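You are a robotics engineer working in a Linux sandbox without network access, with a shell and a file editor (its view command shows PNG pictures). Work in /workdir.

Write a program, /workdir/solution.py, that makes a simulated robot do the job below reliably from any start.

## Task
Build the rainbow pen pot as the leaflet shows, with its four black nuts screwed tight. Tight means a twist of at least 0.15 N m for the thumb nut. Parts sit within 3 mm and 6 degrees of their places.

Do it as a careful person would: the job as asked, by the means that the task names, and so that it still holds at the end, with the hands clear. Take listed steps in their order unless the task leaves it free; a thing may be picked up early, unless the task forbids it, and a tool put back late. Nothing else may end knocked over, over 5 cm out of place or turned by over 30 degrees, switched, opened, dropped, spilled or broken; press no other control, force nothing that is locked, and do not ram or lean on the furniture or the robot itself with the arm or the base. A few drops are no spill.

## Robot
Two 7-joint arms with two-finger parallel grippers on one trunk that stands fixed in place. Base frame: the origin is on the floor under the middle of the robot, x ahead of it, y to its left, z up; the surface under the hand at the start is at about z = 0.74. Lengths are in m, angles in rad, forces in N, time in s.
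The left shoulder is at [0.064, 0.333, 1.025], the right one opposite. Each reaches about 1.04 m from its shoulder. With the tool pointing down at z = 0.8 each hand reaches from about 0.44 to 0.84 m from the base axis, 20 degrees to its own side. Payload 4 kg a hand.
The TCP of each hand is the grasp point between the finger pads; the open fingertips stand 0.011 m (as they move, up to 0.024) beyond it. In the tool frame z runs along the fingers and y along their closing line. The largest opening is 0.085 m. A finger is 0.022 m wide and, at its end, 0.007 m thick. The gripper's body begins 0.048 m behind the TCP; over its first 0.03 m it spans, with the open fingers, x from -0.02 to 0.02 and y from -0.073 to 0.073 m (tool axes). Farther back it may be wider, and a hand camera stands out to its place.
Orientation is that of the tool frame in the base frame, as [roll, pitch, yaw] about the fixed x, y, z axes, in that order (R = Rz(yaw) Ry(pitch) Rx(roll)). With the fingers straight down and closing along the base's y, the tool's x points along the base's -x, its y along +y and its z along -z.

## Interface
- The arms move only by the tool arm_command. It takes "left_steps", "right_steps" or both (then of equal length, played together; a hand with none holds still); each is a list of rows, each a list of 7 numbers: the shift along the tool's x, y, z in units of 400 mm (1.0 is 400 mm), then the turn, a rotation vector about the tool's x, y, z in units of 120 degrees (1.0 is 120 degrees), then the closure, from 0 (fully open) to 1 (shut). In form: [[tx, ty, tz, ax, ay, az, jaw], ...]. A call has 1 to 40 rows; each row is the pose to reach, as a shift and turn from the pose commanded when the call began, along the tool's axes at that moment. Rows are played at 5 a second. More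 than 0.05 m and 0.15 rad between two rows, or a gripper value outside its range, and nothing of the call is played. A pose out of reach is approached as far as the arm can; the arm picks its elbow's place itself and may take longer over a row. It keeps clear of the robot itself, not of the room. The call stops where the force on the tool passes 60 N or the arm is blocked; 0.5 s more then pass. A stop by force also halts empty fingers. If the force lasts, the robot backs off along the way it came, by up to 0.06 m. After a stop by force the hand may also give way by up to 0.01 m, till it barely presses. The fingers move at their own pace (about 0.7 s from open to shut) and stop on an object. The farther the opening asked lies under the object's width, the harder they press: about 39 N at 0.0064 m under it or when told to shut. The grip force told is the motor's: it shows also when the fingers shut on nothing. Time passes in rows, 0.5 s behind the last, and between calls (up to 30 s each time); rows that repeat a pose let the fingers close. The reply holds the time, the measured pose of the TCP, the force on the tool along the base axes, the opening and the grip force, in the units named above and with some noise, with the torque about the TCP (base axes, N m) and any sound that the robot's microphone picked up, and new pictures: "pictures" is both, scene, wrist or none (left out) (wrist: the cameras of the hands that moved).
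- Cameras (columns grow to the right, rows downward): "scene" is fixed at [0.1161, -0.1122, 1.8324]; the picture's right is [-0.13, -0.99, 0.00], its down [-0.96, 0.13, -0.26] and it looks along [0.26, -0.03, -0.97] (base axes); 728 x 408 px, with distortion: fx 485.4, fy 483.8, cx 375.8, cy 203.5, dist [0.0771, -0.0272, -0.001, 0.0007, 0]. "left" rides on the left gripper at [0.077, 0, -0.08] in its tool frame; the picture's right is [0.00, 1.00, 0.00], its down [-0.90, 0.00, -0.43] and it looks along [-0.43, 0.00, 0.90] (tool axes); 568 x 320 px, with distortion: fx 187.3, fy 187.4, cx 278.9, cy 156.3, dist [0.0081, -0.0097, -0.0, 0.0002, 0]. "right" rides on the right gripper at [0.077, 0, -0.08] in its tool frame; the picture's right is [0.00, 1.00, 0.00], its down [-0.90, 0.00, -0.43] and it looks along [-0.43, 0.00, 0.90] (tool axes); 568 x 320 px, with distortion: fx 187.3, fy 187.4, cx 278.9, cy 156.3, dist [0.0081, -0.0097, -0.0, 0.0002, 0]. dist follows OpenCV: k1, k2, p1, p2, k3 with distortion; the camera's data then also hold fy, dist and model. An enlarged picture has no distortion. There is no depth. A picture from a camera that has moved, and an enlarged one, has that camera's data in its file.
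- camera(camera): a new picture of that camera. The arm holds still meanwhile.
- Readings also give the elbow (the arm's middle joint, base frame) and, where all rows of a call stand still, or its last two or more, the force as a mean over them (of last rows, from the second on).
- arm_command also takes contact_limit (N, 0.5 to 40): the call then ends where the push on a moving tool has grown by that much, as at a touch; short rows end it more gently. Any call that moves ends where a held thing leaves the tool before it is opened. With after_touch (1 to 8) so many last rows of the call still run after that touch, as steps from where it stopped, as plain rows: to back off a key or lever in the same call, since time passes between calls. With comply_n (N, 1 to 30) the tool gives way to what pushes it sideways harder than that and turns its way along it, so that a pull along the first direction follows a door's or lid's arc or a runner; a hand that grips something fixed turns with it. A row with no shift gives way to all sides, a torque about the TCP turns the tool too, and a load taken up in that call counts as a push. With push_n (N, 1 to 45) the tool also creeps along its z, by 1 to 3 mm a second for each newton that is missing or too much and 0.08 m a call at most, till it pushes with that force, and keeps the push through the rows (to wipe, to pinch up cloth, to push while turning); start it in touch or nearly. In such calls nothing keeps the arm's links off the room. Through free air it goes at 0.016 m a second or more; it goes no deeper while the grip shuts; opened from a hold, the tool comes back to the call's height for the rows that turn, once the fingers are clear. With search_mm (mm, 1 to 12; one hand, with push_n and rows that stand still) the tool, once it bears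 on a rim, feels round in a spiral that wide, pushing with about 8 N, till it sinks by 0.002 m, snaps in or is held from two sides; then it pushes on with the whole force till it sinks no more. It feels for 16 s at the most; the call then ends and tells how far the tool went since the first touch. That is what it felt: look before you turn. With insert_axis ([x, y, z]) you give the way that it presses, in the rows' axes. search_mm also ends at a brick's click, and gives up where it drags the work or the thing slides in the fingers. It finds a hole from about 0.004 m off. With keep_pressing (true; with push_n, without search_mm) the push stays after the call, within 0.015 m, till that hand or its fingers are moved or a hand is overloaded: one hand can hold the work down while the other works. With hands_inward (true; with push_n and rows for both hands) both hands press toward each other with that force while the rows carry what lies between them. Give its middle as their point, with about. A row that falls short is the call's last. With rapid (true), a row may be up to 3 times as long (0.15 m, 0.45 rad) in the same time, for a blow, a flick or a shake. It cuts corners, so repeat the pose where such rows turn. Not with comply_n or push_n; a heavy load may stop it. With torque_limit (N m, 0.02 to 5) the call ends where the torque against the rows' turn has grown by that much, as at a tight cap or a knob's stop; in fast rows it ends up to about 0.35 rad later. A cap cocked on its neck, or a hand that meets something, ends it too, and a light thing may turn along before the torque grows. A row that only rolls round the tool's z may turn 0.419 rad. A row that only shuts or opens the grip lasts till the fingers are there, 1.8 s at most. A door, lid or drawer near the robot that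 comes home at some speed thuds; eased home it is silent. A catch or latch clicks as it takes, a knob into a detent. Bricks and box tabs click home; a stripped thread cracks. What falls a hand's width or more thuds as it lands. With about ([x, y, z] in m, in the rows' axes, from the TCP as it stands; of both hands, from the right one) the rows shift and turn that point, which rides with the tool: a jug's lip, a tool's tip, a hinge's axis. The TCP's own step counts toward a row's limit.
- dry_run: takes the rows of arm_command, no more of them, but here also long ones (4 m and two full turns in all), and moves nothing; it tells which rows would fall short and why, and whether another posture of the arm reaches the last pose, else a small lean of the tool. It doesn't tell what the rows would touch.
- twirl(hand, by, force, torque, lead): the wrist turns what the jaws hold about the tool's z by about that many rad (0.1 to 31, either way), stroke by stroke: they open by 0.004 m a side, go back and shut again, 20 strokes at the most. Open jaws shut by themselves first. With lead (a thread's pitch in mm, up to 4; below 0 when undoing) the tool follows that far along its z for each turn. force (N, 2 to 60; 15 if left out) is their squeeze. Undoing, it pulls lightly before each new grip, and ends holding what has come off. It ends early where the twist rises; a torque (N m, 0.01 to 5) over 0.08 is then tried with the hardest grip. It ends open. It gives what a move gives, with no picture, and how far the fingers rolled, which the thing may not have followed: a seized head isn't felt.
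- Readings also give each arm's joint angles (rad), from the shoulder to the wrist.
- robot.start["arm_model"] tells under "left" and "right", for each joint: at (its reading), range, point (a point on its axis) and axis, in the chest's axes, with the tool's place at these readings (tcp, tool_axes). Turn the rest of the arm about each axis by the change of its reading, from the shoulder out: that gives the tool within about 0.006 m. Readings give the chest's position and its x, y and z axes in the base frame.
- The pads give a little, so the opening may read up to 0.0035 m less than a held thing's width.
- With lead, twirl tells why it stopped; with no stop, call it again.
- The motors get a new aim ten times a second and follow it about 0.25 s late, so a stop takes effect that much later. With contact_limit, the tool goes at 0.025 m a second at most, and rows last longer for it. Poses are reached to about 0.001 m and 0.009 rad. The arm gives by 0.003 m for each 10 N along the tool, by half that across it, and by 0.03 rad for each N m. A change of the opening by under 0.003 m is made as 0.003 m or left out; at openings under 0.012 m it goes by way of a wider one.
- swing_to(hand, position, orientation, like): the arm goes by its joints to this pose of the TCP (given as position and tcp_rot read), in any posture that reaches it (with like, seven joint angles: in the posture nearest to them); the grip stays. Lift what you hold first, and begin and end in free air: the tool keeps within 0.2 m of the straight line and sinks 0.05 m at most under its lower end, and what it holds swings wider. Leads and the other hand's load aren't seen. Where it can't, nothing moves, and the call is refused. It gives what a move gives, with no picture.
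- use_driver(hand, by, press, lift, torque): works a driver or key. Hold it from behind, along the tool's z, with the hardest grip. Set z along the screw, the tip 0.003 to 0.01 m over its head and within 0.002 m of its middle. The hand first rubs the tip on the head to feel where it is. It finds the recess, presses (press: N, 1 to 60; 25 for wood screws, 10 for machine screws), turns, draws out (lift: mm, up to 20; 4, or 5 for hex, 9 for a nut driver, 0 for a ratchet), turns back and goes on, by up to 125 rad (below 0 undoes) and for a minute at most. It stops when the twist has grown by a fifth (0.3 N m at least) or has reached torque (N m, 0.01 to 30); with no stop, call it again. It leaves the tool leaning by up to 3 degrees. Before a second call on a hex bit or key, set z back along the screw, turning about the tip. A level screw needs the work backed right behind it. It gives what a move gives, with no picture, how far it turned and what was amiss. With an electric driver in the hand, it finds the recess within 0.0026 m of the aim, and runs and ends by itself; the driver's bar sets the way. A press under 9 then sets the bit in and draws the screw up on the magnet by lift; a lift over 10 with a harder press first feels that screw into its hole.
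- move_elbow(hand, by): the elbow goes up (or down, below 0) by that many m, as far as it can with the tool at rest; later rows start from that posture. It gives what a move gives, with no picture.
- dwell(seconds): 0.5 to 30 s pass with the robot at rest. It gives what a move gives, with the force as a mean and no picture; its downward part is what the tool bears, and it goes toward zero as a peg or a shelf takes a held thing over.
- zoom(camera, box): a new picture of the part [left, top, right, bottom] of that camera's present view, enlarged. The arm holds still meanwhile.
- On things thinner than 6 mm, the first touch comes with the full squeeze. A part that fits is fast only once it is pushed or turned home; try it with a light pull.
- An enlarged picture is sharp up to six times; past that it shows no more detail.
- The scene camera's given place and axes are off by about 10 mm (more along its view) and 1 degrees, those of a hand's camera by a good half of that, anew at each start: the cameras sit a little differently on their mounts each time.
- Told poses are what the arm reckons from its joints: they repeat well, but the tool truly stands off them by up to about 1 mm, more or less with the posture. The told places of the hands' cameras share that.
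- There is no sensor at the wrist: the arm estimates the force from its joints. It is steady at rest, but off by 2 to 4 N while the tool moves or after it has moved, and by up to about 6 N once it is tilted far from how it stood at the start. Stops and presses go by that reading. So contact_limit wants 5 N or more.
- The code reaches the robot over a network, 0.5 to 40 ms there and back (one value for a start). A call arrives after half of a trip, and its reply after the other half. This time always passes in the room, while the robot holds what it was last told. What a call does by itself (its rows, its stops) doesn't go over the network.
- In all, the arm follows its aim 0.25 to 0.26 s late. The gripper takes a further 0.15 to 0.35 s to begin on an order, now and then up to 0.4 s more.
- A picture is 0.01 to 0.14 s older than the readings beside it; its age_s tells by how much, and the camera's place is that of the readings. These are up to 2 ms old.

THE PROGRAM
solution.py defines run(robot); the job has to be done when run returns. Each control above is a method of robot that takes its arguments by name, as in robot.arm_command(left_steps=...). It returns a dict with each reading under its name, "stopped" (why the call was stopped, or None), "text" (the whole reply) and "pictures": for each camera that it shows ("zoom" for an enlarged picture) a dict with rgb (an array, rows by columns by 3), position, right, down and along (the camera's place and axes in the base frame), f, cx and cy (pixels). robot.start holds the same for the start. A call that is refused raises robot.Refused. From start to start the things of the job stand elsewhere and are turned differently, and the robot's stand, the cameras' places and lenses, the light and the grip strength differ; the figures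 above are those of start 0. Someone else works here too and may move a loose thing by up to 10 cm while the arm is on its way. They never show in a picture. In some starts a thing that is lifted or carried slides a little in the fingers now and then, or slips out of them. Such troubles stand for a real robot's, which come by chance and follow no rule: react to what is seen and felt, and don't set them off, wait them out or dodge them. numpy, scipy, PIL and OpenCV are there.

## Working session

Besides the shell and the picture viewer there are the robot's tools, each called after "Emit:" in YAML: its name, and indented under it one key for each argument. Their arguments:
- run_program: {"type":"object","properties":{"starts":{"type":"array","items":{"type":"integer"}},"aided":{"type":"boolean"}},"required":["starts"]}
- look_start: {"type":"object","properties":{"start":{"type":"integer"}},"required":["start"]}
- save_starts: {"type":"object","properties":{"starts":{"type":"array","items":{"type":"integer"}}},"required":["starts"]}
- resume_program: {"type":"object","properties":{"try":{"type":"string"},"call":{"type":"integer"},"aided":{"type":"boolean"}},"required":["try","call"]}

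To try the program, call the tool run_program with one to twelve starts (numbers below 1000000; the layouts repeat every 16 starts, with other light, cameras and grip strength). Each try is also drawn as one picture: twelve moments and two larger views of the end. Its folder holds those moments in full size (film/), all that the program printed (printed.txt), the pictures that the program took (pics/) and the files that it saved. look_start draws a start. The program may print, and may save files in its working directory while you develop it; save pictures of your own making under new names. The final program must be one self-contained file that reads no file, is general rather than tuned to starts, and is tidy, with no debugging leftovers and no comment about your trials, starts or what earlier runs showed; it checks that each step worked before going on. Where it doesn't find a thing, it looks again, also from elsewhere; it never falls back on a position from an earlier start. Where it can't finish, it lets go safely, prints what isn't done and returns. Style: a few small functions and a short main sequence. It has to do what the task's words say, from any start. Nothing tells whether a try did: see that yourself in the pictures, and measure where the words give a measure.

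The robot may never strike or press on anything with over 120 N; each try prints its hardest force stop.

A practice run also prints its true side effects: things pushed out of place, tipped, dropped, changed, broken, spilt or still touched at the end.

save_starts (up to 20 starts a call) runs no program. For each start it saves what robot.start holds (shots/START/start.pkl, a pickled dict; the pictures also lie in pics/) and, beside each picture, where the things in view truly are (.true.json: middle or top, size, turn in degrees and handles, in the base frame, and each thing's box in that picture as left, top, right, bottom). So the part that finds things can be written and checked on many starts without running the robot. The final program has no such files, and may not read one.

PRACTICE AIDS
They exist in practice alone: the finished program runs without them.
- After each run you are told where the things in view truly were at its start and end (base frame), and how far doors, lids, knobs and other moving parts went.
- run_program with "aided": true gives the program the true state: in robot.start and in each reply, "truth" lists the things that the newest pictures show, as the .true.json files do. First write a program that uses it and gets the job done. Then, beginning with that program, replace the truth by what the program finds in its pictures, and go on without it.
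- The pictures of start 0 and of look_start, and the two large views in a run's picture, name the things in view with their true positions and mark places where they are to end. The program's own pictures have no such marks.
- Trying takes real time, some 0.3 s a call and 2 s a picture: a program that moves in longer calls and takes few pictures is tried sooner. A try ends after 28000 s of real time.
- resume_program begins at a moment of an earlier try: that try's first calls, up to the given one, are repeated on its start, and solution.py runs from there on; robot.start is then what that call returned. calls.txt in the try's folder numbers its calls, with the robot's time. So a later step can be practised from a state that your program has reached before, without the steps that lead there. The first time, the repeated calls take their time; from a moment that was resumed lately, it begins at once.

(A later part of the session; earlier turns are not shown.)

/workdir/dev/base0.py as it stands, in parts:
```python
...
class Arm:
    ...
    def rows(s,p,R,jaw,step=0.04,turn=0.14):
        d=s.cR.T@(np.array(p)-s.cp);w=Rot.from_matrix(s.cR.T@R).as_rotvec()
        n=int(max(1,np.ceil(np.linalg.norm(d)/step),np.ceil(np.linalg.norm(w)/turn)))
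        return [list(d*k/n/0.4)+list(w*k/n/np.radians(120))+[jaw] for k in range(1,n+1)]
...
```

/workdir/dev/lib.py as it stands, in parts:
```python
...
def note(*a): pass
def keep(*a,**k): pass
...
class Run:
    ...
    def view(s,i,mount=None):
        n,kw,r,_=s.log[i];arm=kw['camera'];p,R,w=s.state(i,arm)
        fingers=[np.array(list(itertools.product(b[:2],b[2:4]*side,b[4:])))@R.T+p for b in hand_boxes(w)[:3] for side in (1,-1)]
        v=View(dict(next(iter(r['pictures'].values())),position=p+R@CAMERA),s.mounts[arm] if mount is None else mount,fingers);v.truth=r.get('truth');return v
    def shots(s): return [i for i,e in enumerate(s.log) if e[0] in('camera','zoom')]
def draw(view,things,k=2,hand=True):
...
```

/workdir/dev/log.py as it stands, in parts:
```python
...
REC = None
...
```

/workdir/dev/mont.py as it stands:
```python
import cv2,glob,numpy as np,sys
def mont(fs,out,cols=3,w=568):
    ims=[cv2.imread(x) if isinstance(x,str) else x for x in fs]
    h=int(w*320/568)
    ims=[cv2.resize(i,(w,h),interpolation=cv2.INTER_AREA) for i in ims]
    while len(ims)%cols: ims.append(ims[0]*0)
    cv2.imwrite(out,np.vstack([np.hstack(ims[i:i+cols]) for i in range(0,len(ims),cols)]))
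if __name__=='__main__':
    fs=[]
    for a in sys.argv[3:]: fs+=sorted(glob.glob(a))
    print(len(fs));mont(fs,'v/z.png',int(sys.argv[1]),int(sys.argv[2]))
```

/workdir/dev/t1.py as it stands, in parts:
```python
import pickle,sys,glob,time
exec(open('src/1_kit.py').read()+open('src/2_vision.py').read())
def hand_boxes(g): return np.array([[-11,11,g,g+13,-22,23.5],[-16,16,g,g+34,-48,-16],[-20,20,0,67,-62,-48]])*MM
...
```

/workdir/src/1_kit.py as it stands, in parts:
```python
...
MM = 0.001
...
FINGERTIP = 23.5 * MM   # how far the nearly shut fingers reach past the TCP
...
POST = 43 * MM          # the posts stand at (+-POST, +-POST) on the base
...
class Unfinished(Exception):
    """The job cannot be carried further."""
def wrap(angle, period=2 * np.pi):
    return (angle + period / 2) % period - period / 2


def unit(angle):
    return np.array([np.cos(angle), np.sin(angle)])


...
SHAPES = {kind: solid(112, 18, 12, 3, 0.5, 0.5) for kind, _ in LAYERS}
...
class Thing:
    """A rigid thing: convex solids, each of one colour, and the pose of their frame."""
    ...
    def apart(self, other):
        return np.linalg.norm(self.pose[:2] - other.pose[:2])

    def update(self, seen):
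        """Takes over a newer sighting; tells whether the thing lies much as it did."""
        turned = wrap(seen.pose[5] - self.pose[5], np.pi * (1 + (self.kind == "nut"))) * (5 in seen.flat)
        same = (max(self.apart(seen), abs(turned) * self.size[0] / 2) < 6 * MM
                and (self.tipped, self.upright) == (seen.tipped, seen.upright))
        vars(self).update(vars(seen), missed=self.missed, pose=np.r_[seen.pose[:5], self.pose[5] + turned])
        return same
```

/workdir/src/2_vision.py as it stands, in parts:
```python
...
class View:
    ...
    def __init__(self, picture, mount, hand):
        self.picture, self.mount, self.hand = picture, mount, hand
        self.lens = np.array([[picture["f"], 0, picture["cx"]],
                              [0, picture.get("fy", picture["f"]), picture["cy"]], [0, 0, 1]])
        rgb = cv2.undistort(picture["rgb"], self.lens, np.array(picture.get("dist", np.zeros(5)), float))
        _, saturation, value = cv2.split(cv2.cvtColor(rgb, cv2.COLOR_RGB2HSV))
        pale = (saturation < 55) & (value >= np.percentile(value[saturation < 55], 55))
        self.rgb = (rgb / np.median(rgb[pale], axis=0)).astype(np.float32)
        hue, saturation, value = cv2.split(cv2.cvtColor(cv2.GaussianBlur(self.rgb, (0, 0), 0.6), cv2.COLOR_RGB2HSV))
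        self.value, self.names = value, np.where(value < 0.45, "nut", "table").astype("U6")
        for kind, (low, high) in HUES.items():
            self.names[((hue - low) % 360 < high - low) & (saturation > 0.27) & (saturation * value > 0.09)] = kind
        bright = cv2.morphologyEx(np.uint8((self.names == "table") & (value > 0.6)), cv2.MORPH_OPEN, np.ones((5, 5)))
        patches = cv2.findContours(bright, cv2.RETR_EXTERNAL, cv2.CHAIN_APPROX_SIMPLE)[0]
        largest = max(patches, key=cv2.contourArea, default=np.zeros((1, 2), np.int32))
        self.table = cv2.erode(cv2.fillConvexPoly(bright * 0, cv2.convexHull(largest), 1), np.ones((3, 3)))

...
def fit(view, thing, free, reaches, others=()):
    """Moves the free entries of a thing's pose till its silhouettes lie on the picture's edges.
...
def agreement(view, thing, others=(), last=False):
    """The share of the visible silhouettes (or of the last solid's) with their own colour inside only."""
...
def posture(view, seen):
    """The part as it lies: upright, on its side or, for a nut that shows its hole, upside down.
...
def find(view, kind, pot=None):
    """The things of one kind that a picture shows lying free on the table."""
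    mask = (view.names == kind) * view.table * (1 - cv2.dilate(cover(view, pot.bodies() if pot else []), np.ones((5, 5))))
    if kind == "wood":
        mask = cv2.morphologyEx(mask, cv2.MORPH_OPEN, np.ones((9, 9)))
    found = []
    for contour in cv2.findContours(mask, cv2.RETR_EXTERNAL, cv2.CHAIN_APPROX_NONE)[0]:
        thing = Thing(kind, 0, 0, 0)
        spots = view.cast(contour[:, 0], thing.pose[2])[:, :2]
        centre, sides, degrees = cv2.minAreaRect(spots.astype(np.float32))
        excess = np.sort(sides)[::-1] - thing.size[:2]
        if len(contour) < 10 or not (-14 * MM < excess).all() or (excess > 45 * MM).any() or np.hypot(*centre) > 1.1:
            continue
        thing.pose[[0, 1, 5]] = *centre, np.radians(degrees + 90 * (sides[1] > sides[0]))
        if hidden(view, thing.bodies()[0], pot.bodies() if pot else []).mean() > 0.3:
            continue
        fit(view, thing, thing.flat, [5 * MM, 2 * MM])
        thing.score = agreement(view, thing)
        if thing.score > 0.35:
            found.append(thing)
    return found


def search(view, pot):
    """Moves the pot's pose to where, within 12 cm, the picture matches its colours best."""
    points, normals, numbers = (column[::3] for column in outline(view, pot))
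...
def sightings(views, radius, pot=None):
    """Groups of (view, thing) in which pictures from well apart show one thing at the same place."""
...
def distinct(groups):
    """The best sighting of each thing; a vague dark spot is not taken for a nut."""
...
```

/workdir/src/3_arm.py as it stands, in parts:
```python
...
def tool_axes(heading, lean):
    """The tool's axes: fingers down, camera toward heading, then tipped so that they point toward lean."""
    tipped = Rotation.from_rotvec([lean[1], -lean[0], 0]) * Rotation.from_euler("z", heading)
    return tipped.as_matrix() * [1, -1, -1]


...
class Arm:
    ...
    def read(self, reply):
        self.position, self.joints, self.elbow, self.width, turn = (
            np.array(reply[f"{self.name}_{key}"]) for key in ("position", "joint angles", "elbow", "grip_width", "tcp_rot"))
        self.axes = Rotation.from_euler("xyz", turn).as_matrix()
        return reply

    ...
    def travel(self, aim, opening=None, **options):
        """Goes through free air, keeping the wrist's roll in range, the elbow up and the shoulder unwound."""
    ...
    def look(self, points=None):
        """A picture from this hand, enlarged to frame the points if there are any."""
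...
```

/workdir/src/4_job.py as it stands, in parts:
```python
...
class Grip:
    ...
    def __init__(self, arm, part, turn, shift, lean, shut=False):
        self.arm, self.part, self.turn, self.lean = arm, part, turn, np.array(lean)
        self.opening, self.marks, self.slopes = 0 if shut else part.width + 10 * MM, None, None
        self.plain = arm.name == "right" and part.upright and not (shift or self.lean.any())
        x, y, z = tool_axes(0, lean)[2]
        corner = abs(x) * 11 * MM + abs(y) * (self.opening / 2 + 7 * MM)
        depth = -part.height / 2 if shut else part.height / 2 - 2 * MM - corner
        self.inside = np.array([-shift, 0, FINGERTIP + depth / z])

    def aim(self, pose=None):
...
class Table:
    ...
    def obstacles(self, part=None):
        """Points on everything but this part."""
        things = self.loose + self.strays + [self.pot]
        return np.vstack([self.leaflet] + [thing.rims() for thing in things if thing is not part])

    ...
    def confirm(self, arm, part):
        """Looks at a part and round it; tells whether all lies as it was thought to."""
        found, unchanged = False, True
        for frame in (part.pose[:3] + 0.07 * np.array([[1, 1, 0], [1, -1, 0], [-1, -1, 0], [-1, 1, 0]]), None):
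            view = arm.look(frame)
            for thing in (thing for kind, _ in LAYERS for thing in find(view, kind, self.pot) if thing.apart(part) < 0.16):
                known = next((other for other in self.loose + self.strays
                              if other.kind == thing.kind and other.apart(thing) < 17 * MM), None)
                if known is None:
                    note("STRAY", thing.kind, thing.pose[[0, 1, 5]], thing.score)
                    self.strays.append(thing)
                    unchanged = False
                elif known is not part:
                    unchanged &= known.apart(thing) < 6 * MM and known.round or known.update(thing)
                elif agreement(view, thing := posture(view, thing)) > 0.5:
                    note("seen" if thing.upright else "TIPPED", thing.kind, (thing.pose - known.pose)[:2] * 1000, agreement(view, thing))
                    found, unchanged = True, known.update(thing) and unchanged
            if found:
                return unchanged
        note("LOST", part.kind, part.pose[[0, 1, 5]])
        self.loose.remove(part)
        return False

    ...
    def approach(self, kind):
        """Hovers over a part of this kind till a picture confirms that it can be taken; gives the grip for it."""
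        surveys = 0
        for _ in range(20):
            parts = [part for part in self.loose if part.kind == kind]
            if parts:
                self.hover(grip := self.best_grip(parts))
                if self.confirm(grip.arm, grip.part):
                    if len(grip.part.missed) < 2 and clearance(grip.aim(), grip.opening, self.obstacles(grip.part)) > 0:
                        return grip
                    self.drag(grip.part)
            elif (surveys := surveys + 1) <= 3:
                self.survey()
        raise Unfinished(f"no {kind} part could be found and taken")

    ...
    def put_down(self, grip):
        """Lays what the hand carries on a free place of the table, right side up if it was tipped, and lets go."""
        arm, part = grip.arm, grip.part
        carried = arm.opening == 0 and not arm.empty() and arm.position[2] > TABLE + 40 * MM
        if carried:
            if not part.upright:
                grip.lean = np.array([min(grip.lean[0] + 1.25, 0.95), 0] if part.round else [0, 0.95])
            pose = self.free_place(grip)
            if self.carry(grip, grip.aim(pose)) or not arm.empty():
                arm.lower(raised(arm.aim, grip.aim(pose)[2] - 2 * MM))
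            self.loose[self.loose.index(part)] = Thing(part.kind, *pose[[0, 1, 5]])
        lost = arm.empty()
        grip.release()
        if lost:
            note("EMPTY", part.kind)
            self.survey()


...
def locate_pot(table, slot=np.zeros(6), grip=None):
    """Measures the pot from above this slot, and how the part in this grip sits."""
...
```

View /workdir/v/z.png

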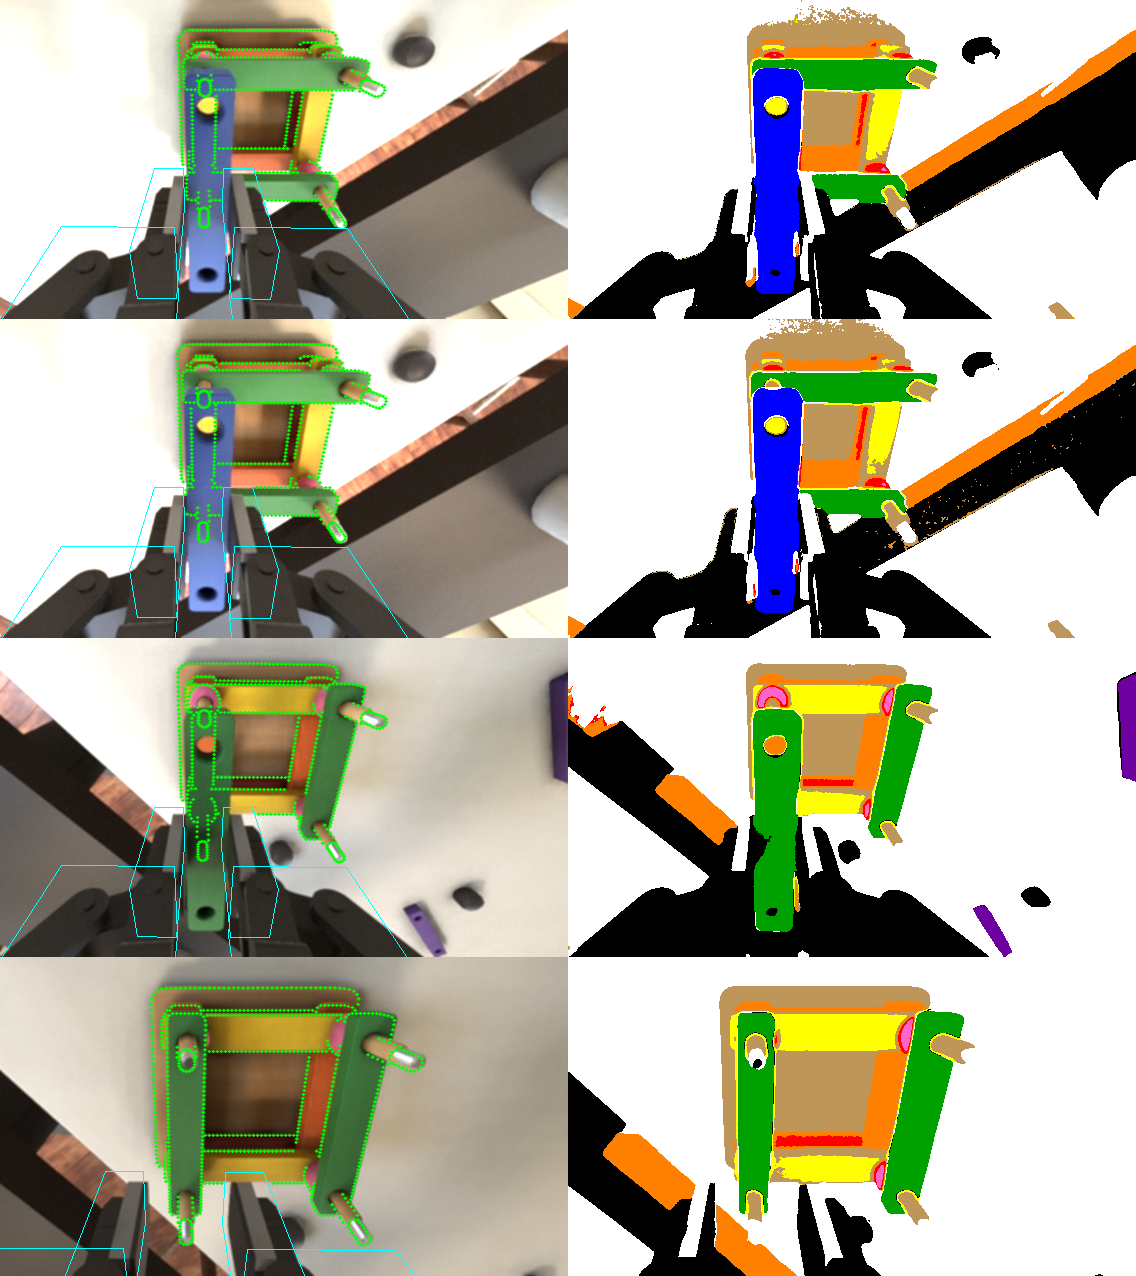

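```bash
cd /workdir && cat > dev/wb.py <<'E'
import sys; sys.path.insert(0,'/workdir/dev')
from lib import *
for d in sorted(glob.glob(f'runs/{sys.argv[1]}_start*')):
    r=Run(d[5:]);rows=[]
    for i in r.shots():
        if r.log[i][1]['camera']!='right': continue
        rgb=next(iter(r.log[i][2]['pictures'].values()))['rgb']
        _,s,v=cv2.split(cv2.cvtColor(rgb,cv2.COLOR_RGB2HSV));pale=(s<55)&(v>=np.percentile(v[s<55],55))
        m=np.median(rgb[pale],axis=0);rows.append((i,m[0]/m[1],m[2]/m[1],m.max(),(v[pale]>=252).mean()))
    x=np.array(rows);q=lambda c:np.percentile(x[:,c],[0,10,50,90,100]).round(2).tolist()
    print(d[-8:],'r/g',q(1),'b/g',q(2),'lvl',q(3),'clipped',(x[:,4]>.5).sum(),'/',len(x))
E
python3 dev/wb.py 023
```

```text
start100 r/g [1.02, 1.03, 1.04, 1.06, 1.07] b/g [0.87, 0.88, 0.91, 0.92, 0.93] lvl [134.0, 152.0, 164.0, 178.0, 209.0] clipped 0 / 126
start101 r/g [1.01, 1.02, 1.03, 1.04, 1.05] b/g [0.91, 0.93, 0.94, 0.95, 0.96] lvl [144.0, 157.9, 176.0, 193.0, 199.0] clipped 0 / 110
start102 r/g [1.03, 1.1, 1.11, 1.12, 1.14] b/g [0.87, 0.88, 0.91, 0.94, 1.0] lvl [61.0, 81.0, 134.0, 191.0, 255.0] clipped 1 / 71
start103 r/g [1.08, 1.09, 1.09, 1.1, 1.11] b/g [0.87, 0.88, 0.89, 0.9, 0.92] lvl [158.0, 206.8, 226.0, 243.0, 253.0] clipped 1 / 119
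start108 r/g [0.98, 0.99, 1.0, 1.01, 1.04] b/g [0.9, 0.93, 0.95, 0.96, 0.96] lvl [135.0, 155.0, 177.0, 194.0, 206.0] clipped 0 / 101
start109 r/g [1.01, 1.02, 1.02, 1.04, 1.05] b/g [0.88, 0.9, 0.93, 0.94, 0.95] lvl [127.0, 141.0, 161.0, 173.0, 190.0] clipped 0 / 106
start110 r/g [0.99, 1.0, 1.01, 1.01, 1.03] b/g [0.88, 0.92, 0.92, 0.93, 0.94] lvl [132.0, 159.6, 180.0, 190.4, 206.0] clipped 0 / 107
start111 r/g [1.06, 1.07, 1.09, 1.1, 1.1] b/g [0.88, 0.88, 0.89, 0.9, 0.93] lvl [166.0, 192.8, 216.0, 236.0, 251.0] clipped 0 / 89
_start96 r/g [1.01, 1.05, 1.07, 1.08, 1.08] b/g [0.84, 0.86, 0.87, 0.88, 0.9] lvl [162.0, 200.4, 224.0, 247.0, 255.0] clipped 7 / 102
_start97 r/g [1.03, 1.06, 1.07, 1.08, 1.08] b/g [0.89, 0.9, 0.91, 0.92, 0.94] lvl [201.0, 212.6, 228.0, 241.4, 251.0] clipped 0 / 67
_start98 r/g [0.97, 0.98, 0.98, 0.99, 0.99] b/g [0.94, 0.95, 0.96, 0.96, 0.97] lvl [145.0, 161.8, 180.0, 194.0, 209.0] clipped 0 / 99
_start99 r/g [1.01, 1.01, 1.02, 1.03, 1.05] b/g [0.99, 1.02, 1.03, 1.04, 1.05] lvl [150.0, 162.0, 180.0, 198.0, 213.0] clipped 0 / 99
```

```bash
cd /workdir && cat > dev/pa.py <<'E'
import sys; sys.path.insert(0,'/workdir/dev')
from lib import *
rng=np.random.default_rng(0);good=[];bad=[]
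for d in sorted(glob.glob(f'runs/{sys.argv[1]}_start*')):
    r=Run(d[5:])
    for n,(t,i,k) in enumerate([x for x in r.kept if x[0]=='pot']):
        if n%3 and not (d[-3:]=='102' and i>270): continue
        v=r.view(i);p=Thing('wood',0,0,0);p.pose=k['pot'][0].copy();p.solids=k['pot'][1];h=[]
        if k.get('held'): q=Thing(k['held'][0],0,0,0);q.pose=k['held'][1].copy();h=[q]
        m=fit(v,p,p.flat,[5*MM,2*MM,MM],h);good.append((agreement(v,p,h),m*1000,int(d.split('start')[1]),i));true=p.pose.copy()
        p.pose=true+np.r_[unit(rng.uniform(0,6.3))*rng.uniform(.007,.03),0,0,0,rng.normal()*.1]
        fit(v,p,p.flat,[5*MM,2*MM,MM],h);b=p.pose.copy();m=fit(v,p,p.flat,[5*MM,2*MM,MM],h)
        e=abs(p.pose-true)@[1,1,0,0,0,POST]
        if e>.002: bad.append((agreement(v,p,h),m*1000,e*1000,abs(p.pose-b)@[1,1,0,0,0,POST]*1000))
good,bad=np.array(good),np.array(bad)
print('good',len(good),'agree',np.percentile(good[:,0],[0,2,10,50]).round(2),'misfit',np.percentile(good[:,1],[50,90,98,100]).round(2))
print(good[good[:,0].argsort()[:8]].round(2))
print('bad',len(bad),'agree',np.percentile(bad[:,0],[50,90,98,100]).round(2),'misfit',np.percentile(bad[:,1],[0,2,10,50]).round(2))
print(bad[bad[:,0].argsort()[::-1][:8]].round(2))
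E
time python3 dev/pa.py 023
```

```text
good 81 agree [0.45 0.5  0.72 0.9 ] misfit [0.4  0.51 0.63 0.63]
[[  0.45   0.61 102.   281.  ]
 [  0.48   0.63 102.   287.  ]
 [  0.5    0.52 102.    42.  ]
 [  0.51   0.63 102.   284.  ]
 [  0.55   0.63 102.   278.  ]
 [  0.64   0.43 109.    79.  ]
 [  0.65   0.51 102.   242.  ]
 [  0.71   0.47 102.   150.  ]]
bad 74 agree [0.17 0.37 0.46 0.48] misfit [0.43 0.46 0.57 0.8 ]
[[ 0.48  0.66  6.9   6.04]
 [ 0.46  0.59 14.87  0.16]
 [ 0.45  0.63  9.57  8.54]
 [ 0.44  0.43 10.65  0.02]
 [ 0.43  0.84  7.55  6.44]
 [ 0.39  0.56 18.67  0.24]
 [ 0.38  0.68 24.83  0.71]
 [ 0.37  0.45 23.44  1.87]]
real	1m7.821s
user	1m7.824s
sys	0m0.332s
```

```bash
cd /workdir && cat > dev/wb2.py <<'E'
import sys; sys.path.insert(0,'/workdir/dev')
from lib import *
r=Run('023_start102')
for i in (42,242,278,281,265):
    rgb=next(iter(r.log[i][2]['pictures'].values()))['rgb']
    _,s,v=cv2.split(cv2.cvtColor(rgb,cv2.COLOR_RGB2HSV));o=[]
    for S,P in ((55,55),(80,55),(80,70),(90,75)):
        pale=(s<S)&(v>=np.percentile(v[s<S],P));o.append(np.median(rgb[pale],axis=0))
    print(i,*o)
cv2.imwrite('v/z.png',np.vstack([np.hstack([next(iter(r.log[i][2]['pictures'].values()))['rgb'][:,:,::-1] for i in row]) for row in ((42,242),(278,265))]))
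E
python3 dev/wb2.py
```

```text
42 [127. 115. 107.] [186. 161. 136.] [188. 163. 138.] [188. 162. 137.]
242 [76. 69. 65.] [185. 158. 134.] [205. 178. 153.] [205. 178. 153.]
278 [136. 122. 112.] [209. 181. 154.] [212. 184. 157.] [211. 183. 156.]
281 [121. 110. 100.] [195. 169. 144.] [198. 172. 146.] [197. 171. 146.]
265 [191. 173. 159.] [207. 179. 153.] [217. 188. 162.] [218. 189. 162.]
```

View /workdir/v/z.png

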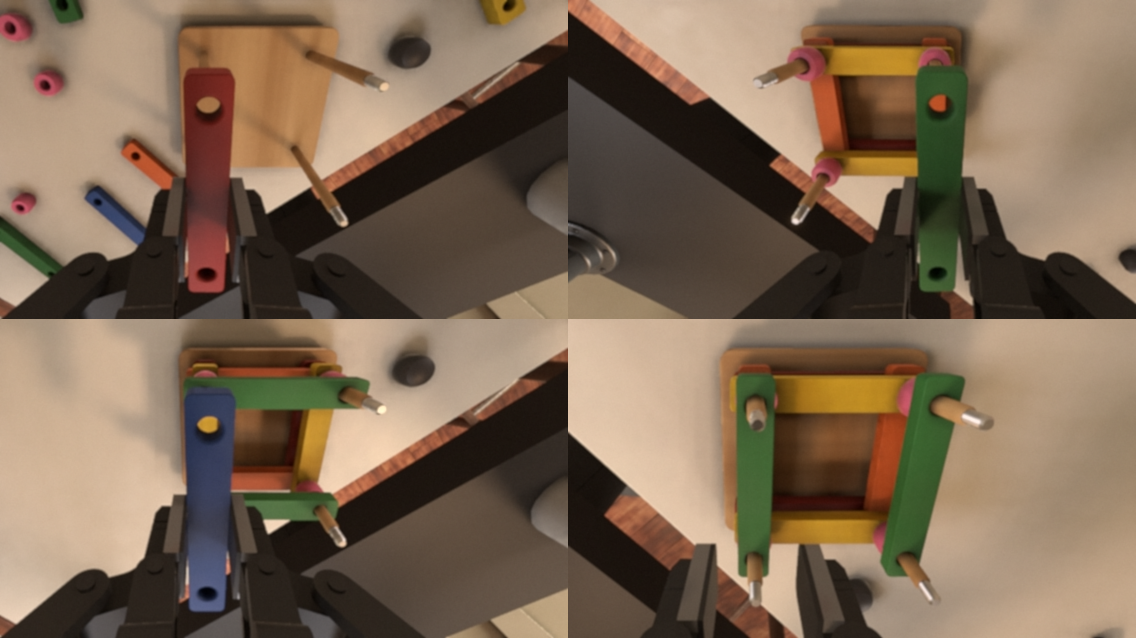

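```bash
cd /workdir && python3 - <<'E'
p='src/2_vision.py'; s=open(p).read()
a='''        _, saturation, value = cv2.split(cv2.cvtColor(rgb, cv2.COLOR_RGB2HSV))
        pale = (saturation < 55) & (value >= np.percentile(value[saturation < 55], 55))
'''
assert a in s
s=s.replace(a,'''        pale = rgb.min(2) >= np.percentile(rgb.min(2), 72)
''')
open(p,'w').write(s)
E
cat > dev/sv3.py <<'E'
import sys; sys.path.insert(0,'/workdir/dev')
from lib import *
from multiprocessing import Pool
def one(d):
    r=Run(d[5:]);out=[];last=-1
    old=[l.split()[3:5] for l in open(d+'/notes.txt') if 'SURVEY' in l]
    for n,(t,i,k) in enumerate([x for x in r.kept if x[0]=='survey']):
        idx=[j for j in r.shots() if last<j<=i and 'sweep' in r.log[j][3]];last=i
        if n and len(sys.argv)<3: break
        pk=[k for t,j,k in r.kept if t in('pot','new') and j<i];pot=None
        if pk: pot=Thing('wood',0,0,0);pot.pose=pk[-1]['pot'][0].copy();pot.solids=pk[-1]['pot'][1]
        g=sightings([r.view(j) for j in idx],8*MM,pot);th=distinct(g)
        s=''.join(sorted(t.kind[:2] for t in th if t.kind!='wood'))
        weak=sorted((len(x),x[0][1].kind) for x in g if any(t is y for _,t in x for y in th))[:3]
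        out.append('%s #%d %d %s wood%d weak%s'%(d[5:],n,len(s)//2,'same' if s==old[n][0] else s+' was '+old[n][0],sum(t.kind=='wood' for t in th),weak))
    return out
if __name__=='__main__':
    for o in Pool(2).imap(one,sorted(glob.glob(f'runs/{sys.argv[1]}*'))): print('\n'.join(o))
E
time python3 dev/sv3.py 023 all; python3 dev/pa.py 023 | grep -E "good|bad"
```

```text
023_start100 #0 20 same wood1 weak[(3, 'purple'), (4, 'green'), (4, 'nut')]
023_start100 #1 15 same wood0 weak[(2, 'nut'), (3, 'bead'), (3, 'nut')]
023_start100 #2 8 same wood0 weak[(2, 'nut'), (3, 'nut'), (4, 'green')]
023_start100 #3 8 same wood0 weak[(3, 'purple'), (4, 'nut'), (4, 'nut')]
023_start100 #4 9 same wood0 weak[(2, 'nut'), (3, 'green'), (3, 'nut')]
023_start100 #5 8 blblgrnununupupu was blblnununupupu wood0 weak[(2, 'green'), (2, 'nut'), (3, 'nut')]
023_start100 #6 8 same wood0 weak[(2, 'purple'), (4, 'nut'), (4, 'nut')]
023_start100 #7 8 same wood0 weak[(2, 'nut'), (3, 'nut'), (4, 'blue')]
023_start101 #0 20 same wood1 weak[(3, 'bead'), (4, 'nut'), (4, 'purple')]
023_start101 #1 5 same wood0 weak[(5, 'nut'), (6, 'nut'), (6, 'nut')]
023_start101 #2 4 same wood0 weak[(3, 'nut'), (4, 'nut'), (7, 'nut')]
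023_start102 #0 20 same wood1 weak[(3, 'blue'), (3, 'nut'), (4, 'green')]
023_start103 #0 20 same wood1 weak[(2, 'purple'), (3, 'orange'), (3, 'purple')]
023_start103 #1 19 same wood0 weak[(3, 'orange'), (3, 'purple'), (3, 'red')]
023_start103 #2 11 same wood0 weak[(2, 'nut'), (2, 'purple'), (4, 'bead')]
023_start103 #3 5 same wood0 weak[(2, 'purple'), (4, 'nut'), (7, 'nut')]
023_start108 #0 20 same wood1 weak[(2, 'green'), (3, 'red'), (3, 'yellow')]
023_start108 #1 13 same wood0 weak[(3, 'green'), (4, 'purple'), (5, 'bead')]
023_start109 #0 20 same wood1 weak[(2, 'orange'), (2, 'purple'), (2, 'purple')]
023_start109 #1 20 same wood1 weak[(2, 'green'), (2, 'yellow'), (3, 'nut')]
023_start110 #0 20 same wood1 weak[(3, 'bead'), (3, 'blue'), (3, 'orange')]
023_start110 #1 9 same wood0 weak[(2, 'purple'), (3, 'blue'), (5, 'green')]
023_start110 #2 7 same wood0 weak[(3, 'nut'), (5, 'nut'), (5, 'purple')]
023_start111 #0 20 same wood1 weak[(3, 'yellow'), (6, 'bead'), (6, 'blue')]
023_start96 #0 20 same wood1 weak[(4, 'blue'), (4, 'green'), (4, 'nut')]
023_start96 #1 18 same wood0 weak[(3, 'purple'), (4, 'blue'), (4, 'nut')]
023_start97 #0 20 same wood1 weak[(2, 'purple'), (2, 'purple'), (4, 'red')]
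023_start97 #1 15 same wood0 weak[(3, 'green'), (3, 'purple'), (4, 'bead')]
023_start97 #2 14 same wood0 weak[(2, 'purple'), (4, 'nut'), (4, 'nut')]
023_start97 #3 14 same wood0 weak[(2, 'purple'), (2, 'purple'), (5, 'nut')]
023_start97 #4 14 same wood0 weak[(3, 'green'), (3, 'purple'), (4, 'bead')]
023_start98 #0 20 same wood1 weak[(3, 'red'), (3, 'yellow'), (4, 'nut')]
023_start98 #1 15 same wood0 weak[(3, 'purple'), (4, 'nut'), (4, 'yellow')]
023_start99 #0 20 same wood1 weak[(3, 'red'), (4, 'blue'), (5, 'nut')]
023_start99 #1 20 same wood1 weak[(4, 'green'), (4, 'nut'), (4, 'red')]
good 81 agree [0.62 0.66 0.74 0.9 ] misfit [0.4  0.5  0.61 0.63]
bad 74 agree [0.18 0.38 0.45 0.46] misfit [0.43 0.46 0.59 0.78]
real	1m21.755s
user	2m37.223s
sys	0m1.246s
```

```bash
cd /workdir && for s in 101 103 108 99; do echo "== $s"; awk '/ held /{h=$0} /down 0/{d=h} / down /{ if ($4>0 || 1) a[n++]=$0; if ($4==0) H[n-1]=h } END{for(i=0;i<n;i++){split(a[i],x," "); split(a[i+1],y," "); if (x[4]>0 || y[4]>0){ if (x[4]==0) print H[i]; print a[i]}}}' runs/023_start$s/notes.txt | dev/f 120; done; echo 109; grep -nE "MISSED|DRAG|EMPTY|SEARCH|STRAY" -B2 runs/023_start109/notes.txt | dev/f 140 | head -40; for s in 96 99 108 103 110; do grep -E "MISSED" runs/023_start$s/notes.txt | dev/f; done;  grep -h " new " runs/023_start*/notes.txt | awk '{k=$4; if(k!="nut"&&k!="bead")k="stick"; printf "%s %.1f\n",k,$5}' | sort | uniq -c | tr '\n' ';'
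```

```text
== 101
[477] held nut [1.068, 0.653, 15.749] 0.923 0.025 []
[485] down 0 [-0.489, 0.043, 4.901]
[487] down 1 [-0.489, -0.356, 4.701]
[489] down 2 [0.610, -0.156, 5.101]
[491] down 3 [0.310, 0.843, 1.501]
== 103
[480] held nut [0.051, 0.446, 14.648] 0.906 0.025 []
[488] down 0 [-0.367, -0.056, 5.101]
[490] down 1 [0.032, -0.156, 5.101]
[492] down 2 [0.232, -0.356, 5.101]
[494] down 3 [0.232, 0.643, 5.501]
[496] down 4 [-1.167, -0.256, 1.301]
[508] held nut [0.243, 0.691, 16.048] 0.835 0.025 []
[516] down 0 [0.126, 0.260, 5.501]
[518] down 1 [-0.273, 0.660, 2.101]
[530] held nut [-0.103, 0.504, 16.25] 0.821 0.025 []
[538] down 0 [0.827, -0.674, 5.4]
[540] down 1 [0.827, -0.574, 5.2]
[542] down 2 [0.627, -1.374, 1.6]
== 108
[374] held purple [0.345, 0.085, 19.399] 1.0 0.017 []
[381] down 0 [0.254, 0.081, 8.300]
[383] down 1 [-1.045, -0.018, 0.300]
[414] held nut [-0.128, 0.250, 16.350] 0.8 0.026 []
[422] down 0 [0.119, -0.299, 4.499]
[424] down 1 [-0.380, 0.100, 3.899]
[426] down 2 [-0.280, -0.099, 3.799]
[428] down 3 [1.019, 1.500, 5.299]
[430] down 4 [-2.880, -1.599, -0.000]
[443] held nut [-1.184, 0.281, 16.651] 0.898 0.026 []
[451] down 0 [1.060, 0.188, 4.398]
[453] down 1 [-0.839, 0.688, 0.598]
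== 99
[372] held nut [0.317, 0.413, 15.849] 0.846 0.026 []
[380] down 0 [0.369, 0.241, 4.900]
[382] down 1 [-0.530, 0.641, 1.600]
[413] held nut [0.365, 0.326, 16.149] 0.817 0.026 []
[421] down 0 [0.693, 0.589, 5.100]
[423] down 1 [0.493, 0.689, 1.500]
109
5-[32] posture red False [0.054, 0.299]
6-[32] seen red [-0.588, 0.718] 1.0
7:[36] MISSED red 0.0 [0.136, 0.365, -0.4]
8:[38] EMPTY red
--
103-[279] posture green False [0.14, 0.367]
104-[279] seen green [0.592, -1.072] 1.0
105:[279] STRAY nut [0.524, -0.062, 0.004] 0.394
--
140-[353] seen purple [-1.302, 0.427] 0.971
141-[356] STOP add/take/lower/move stopped in row 1 (right hand): the force on the tool changed by as much as was asked; the commanded pose 
142:[356] MISSED purple 28.1 [0.977, 0.160, 5.936]
--
145-[361] seen purple [0.014, 0.223] 0.990
146-[364] STOP add/take/lower/move stopped in row 1 (right hand): the force on the tool changed by as much as was asked; the commanded pose 
147:[364] MISSED purple 28.1 [3.152, -0.100, 7.754]
--
151-[369] grip right purple [0.555, -0.329, 0.775, 5.129, 0.0, 0.0] shift 0.0 cost 0.807 True
152-[371] STOP approach/drag/lower/move stopped in row 4 (right hand): the force on the tool changed by as much as was asked; the commanded 
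153:[371] DRAG purple [-0.039, -0.022] [0.000, 0.000, 0.000]
--
178-[425] same [0.0, 0.0, 0.5] 0.249
179-[425] pot [0.087, -2.539, 2.438] 0.198
180:[426] SEARCH [5.087, -7.539, -97.561]
[71] MISSED orange 0.0 [-0.297, -0.029, 0.3]
[35] MISSED red 0.0 [0.461, 0.194, 0.2]
[176] MISSED bead 0.0 [0.258, -0.661, -0.4]
[55] MISSED red 0.0 [0.320, 0.405, 0.083]
[348] MISSED blue 0.0 [0.050, -0.066, -0.1]
      1 bead 0.4;      1 bead 0.5;      1 bead 0.6;      5 bead 0.8;     15 bead 0.9;     21 bead 1.0;      1 nut 0.6;      3 nut 0.8;     14 nut 0.9;     18 nut 1.0;      3 stick 0.0;      9 stick 0.8;     16 stick 0.9;    103 stick 1.0;
```

```bash
cd /workdir && sed -n '136,160p;170,184p' runs/023_start109/notes.txt | dev/f 150; python3 - <<'E'
import sys; sys.path.insert(0,'/workdir/dev')
from lib import *
r=Run('023_start109')
cv2.imwrite('v/z.png',np.vstack([np.hstack([draw(r.view(i),[x for k in SHAPES for x in find(r.view(i),k)],1) for i in row]) for row in ((353,361),(425,426))]))
E
```

```text
[348] down 0 [-0.099, -0.686, 0.600]
[351] new purple 0.991 0.931
[351] grip right purple [0.594, -0.328, 0.760, 0.024, -0.199, -0.004] shift -0.035 cost 7.411 False
[353] posture purple False [0.099, 0.341]
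[353] seen purple [-1.302, 0.427] 0.971
[356] STOP add/take/lower/move stopped in row 1 (right hand): the force on the tool changed by as much as was asked; the commanded pose now lies on th
[356] MISSED purple 28.1 [0.977, 0.160, 5.936]
[359] grip right purple [0.583, -0.328, 0.759, 0.023, -0.449, -0.010] shift -0.02 cost 10.196 False
[361] posture purple False [0.095, 0.417]
[361] seen purple [0.014, 0.223] 0.990
[364] STOP add/take/lower/move stopped in row 1 (right hand): the force on the tool changed by as much as was asked; the commanded pose now lies on th
[364] MISSED purple 28.1 [3.152, -0.100, 7.754]
[367] grip right purple [0.542, -0.334, 0.771, 0.022, 0.445, 0.210] shift 0.0 cost 11.933 False
[369] posture purple False [0.093, 0.348]
[369] seen purple [0.658, -0.221] 1.0
[369] grip right purple [0.555, -0.329, 0.775, 5.129, 0.0, 0.0] shift 0.0 cost 0.807 True
[371] STOP approach/drag/lower/move stopped in row 4 (right hand): the force on the tool changed by as much as was asked; the commanded pose now lies 
[371] DRAG purple [-0.039, -0.022] [0.000, 0.000, 0.000]
[373] grip right purple [0.516, -0.351, 0.765, 0.024, 0.0, 0.0] shift 0.0 cost 0.641 False
[375] posture purple False [0.120, 0.391]
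[375] seen purple [7.191, 4.672] 1.0
[375] grip right purple [0.523, -0.346, 0.765, 0.020, 0.0, 0.0] shift 0.0 cost 1.760 False
[377] posture purple False [0.168, 0.317]
[377] seen purple [0.191, -0.225] 1.0
[382] held purple [0.191, 0.545, 19.199] 1.0 0.018 []
[405] pot [-1.248, 0.52, -1.971] 0.940
[407] down 0 [-0.145, -0.127, 1.498]
[408] twirl 12.566 5 None [0.472, -0.268, 0.874, -3.155, 0.002, 0.005] 0.038
[411] new nut 0.957 0.339
[411] grip right nut [0.414, -0.488, 0.765, 5.882, 0.0, 0.0] shift 0.0 cost 0.0 False
[414] posture nut False [0.119, 0.556, 0.549, 0.682, 0.879]
[414] seen nut [-1.075, -0.447] 1.0
[419] held nut [0.858, 0.780, 15.847] 0.911 0.025 []
[425] same [0.0, 0.0, 0.5] 0.249
[425] pot [0.087, -2.539, 2.438] 0.198
[426] SEARCH [5.087, -7.539, -97.561]
[428] same [0.0, 0.0, 0.0] 0.246
[428] pot [-1.047, -1.484, -37.499] 0.950
[430] same [0.0, 0.0, 0.0] 0.250
[430] pot [0.265, -0.029, 1.046] 0.933Traceback (most recent call last):
  File "<stdin>", line 4, in <module>
    return _nx.concatenate(arrs, 1, dtype=dtype, casting=casting)
           ~~~~~~~~~~~~~~~^^^^^^^^^^^^^^^^^^^^^^^^^^^^^^^^^^^^^^^
ValueError: all the input array dimensions except for the concatenation axis must match exactly, but along dimension 0, the array at index 0 has size 319 and the array at index 1 has size 320
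```

View /workdir/v/z.png

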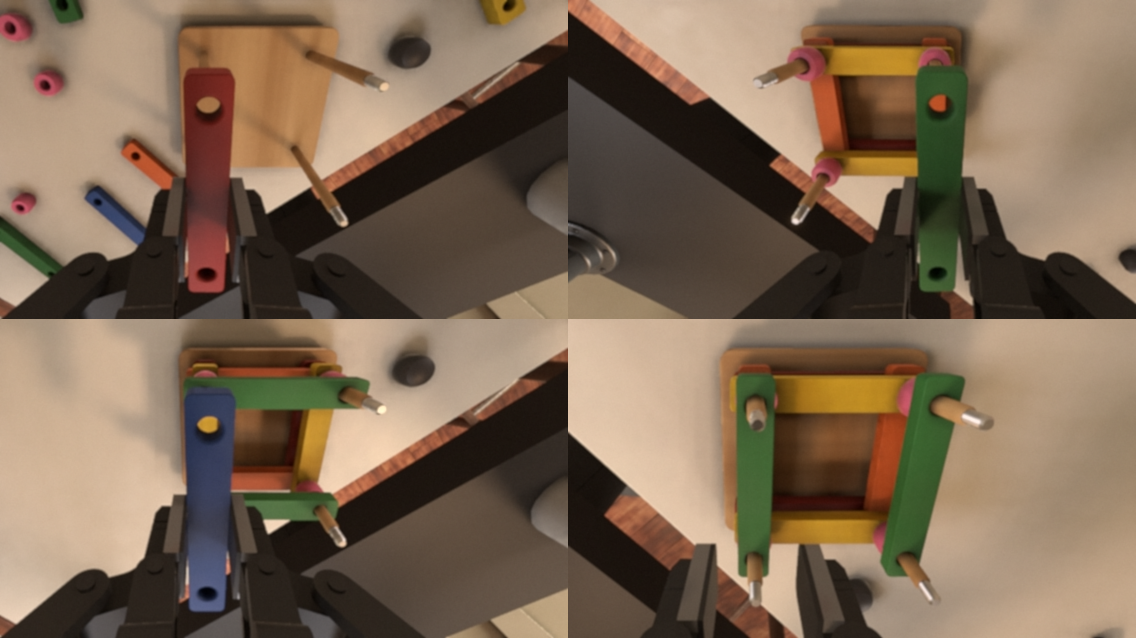

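```bash
cd /workdir && cat > dev/ed.py <<'E'
def sub(p, pairs):
    s=open(p).read()
    for a,b in pairs:
        if isinstance(a,tuple):
            i=s.index(a[0]); j=s.index(a[1],i); s=s[:i]+b+s[j:]
        else:
            assert s.count(a)==1,(p,a,s.count(a)); s=s.replace(a,b)
    open(p,'w').write(s)
E
python3 - <<'E'
import sys; sys.path.insert(0,'dev')
from ed import sub
sub('src/1_kit.py',[
(('    def update(self','        vars(self)'),'''    def turn_to(self, seen):
        """The least turn that makes this thing lie as another sighting of it does."""
        return wrap(seen.pose[5] - self.pose[5], np.pi * (1 + (self.kind == "nut"))) * (5 in seen.flat)

    def moved(self, seen):
        return max(self.apart(seen), abs(self.turn_to(seen)) * self.size[0] / 2) > 6 * MM

    def update(self, seen):
'''),
('''self.pose[5] + turned])
        return same
''','''self.pose[5] + self.turn_to(seen)])
''')])
sub('src/2_vision.py',[
('''        thing.score = agreement(view, thing)
        if thing.score > 0.35:
''','''        thing.score = agreement(view, thing)
        if thing.score < 0.8 and not thing.round and kind != "wood":
            tipped = Thing(kind, *thing.pose[[0, 1, 5]], tipped=True)
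            fit(view, tipped, tipped.flat, [5 * MM, 2 * MM])
            tipped.score = agreement(view, tipped) - 0.15
            thing = max(thing, tipped, key=lambda choice: choice.score)
        if thing.score > 0.35:
''')])
sub('src/4_job.py',[
('''        x, y, z = tool_axes(0, lean)[2]
''','''        ahead, _, (x, y, z) = tool_axes(0, lean)
'''),
('''        depth = -part.height / 2 if shut else part.height / 2 - 2 * MM - corner
        self.inside = np.array([-shift, 0, FINGERTIP + depth / z])
''','''        depth = 0 if shut else 7 * MM if part.tipped and not part.round else part.height - 2 * MM - corner
        self.inside = -shift * ahead + [0, 0, FINGERTIP + (depth - part.height / 2) / z]
'''),
('''if part.round else [0, 0.95])''','''if part.round else [0, 0.85])'''),
(('                known = next(','            if found:'),'''                known = min((other for other in self.loose + self.strays if other.kind == thing.kind), key=thing.apart, default=None)
                if known is None or known.apart(thing) > (40 if known is part and thing.score > 0.7 else 17) * MM:
                    note("STRAY", thing.kind, thing.pose[[0, 1, 5]], thing.score)
                    self.strays.append(thing)
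                    unchanged = False
                elif known is part and agreement(view, thing := posture(view, thing)) > 0.5:
                    note("seen" if thing.upright else "TIPPED", thing.kind, (thing.pose - known.pose)[:2] * 1000, agreement(view, thing))
                    unchanged &= not part.moved(thing) and (part.tipped, part.upright) == (thing.tipped, thing.upright)
                    found = True
                    part.update(thing)
                elif known is not part and known.moved(thing):
                    known.update(thing)
                    unchanged = False
'''),
('''self.obstacles(grip.part)) > 0:''','''self.obstacles(grip.part)) > MM:'''),
])
E
cat > dev/x2.py <<'E'
# forced drops near the pot (dev only)
def tighten_nuts(table):
    locate_pot(table); note("DONE")
FORCE = {}
_add, _Table = add, Table
def add(table, kind, slots):
    if not FORCE:
        rng = np.random.default_rng(int(table.pot.pose[0] * 1e7))
        FORCE.update(rng=rng, first=int(rng.choice(FIRST)), n=0, left=NDROPS)
        inner = REC.r
        class Dropper:
            def __getattr__(s, name): return getattr(inner, name)
            def arm_command(s, **kw):
                who = '/'.join(x.name for x in traceback.extract_stack()[-6:-2])
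                if FORCE.get('where') and who.endswith(FORCE['where']) and 'right_steps' in kw:
                    rows = kw['right_steps']
                    if len(rows) < 20:
                        j = max(0, len(rows) - 2 - FORCE['back'])
                        rows = [list(r) for r in rows] + [list(rows[-1]) for _ in range(7)]
                        for r in rows[j:j + 3]: r[6] = 1 - (table.right.width + 0.005) / 0.085
                        kw = dict(kw, right_steps=rows); note("FORCED", FORCE['where'], FORCE['back']); FORCE['where'] = None
                return inner.arm_command(**kw)
        REC.r = Dropper()
    rng = FORCE['rng']
    if FORCE['n'] >= FORCE['first']:
        if FORCE['left'] == 0: raise Unfinished("enough")
        FORCE['left'] -= 1
        FORCE['where'], FORCE['back'] = ('thread_on/move', 0) if rng.random() < 0.2 else ('carry/travel/move', int(rng.choice(BACK)))
    FORCE['n'] += 1
    try:
        return _add(table, kind, slots)
    except Unfinished:
        arm = table.right
        for h in (-2.0, -0.7, 0.6, 1.9):
            arm.travel(np.r_[table.pot.pose[:2] + 0.02 * unit(h), 0.95, h, 0, 0], opening=0.085)
            arm.look(table.pot.pose[:3] + 0.12 * np.array([[1, 1, 0], [1, -1, 0], [-1, -1, 0], [-1, 1, 0]]))
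            keep("photo", kind=kind, pot=(table.pot.pose, table.pot.solids), mount=arm.mount)
        raise
FIRST, NDROPS, BACK = [0, 1, 2, 3, 4, 5, 6, 6, 7, 8, 9, 10, 11, 12, 13, 14, 16, 16], 4, [0, 0, 1, 1, 2, 3, 4]
E
dev/build.sh dev/x2.py
```

```text
(no output)
```

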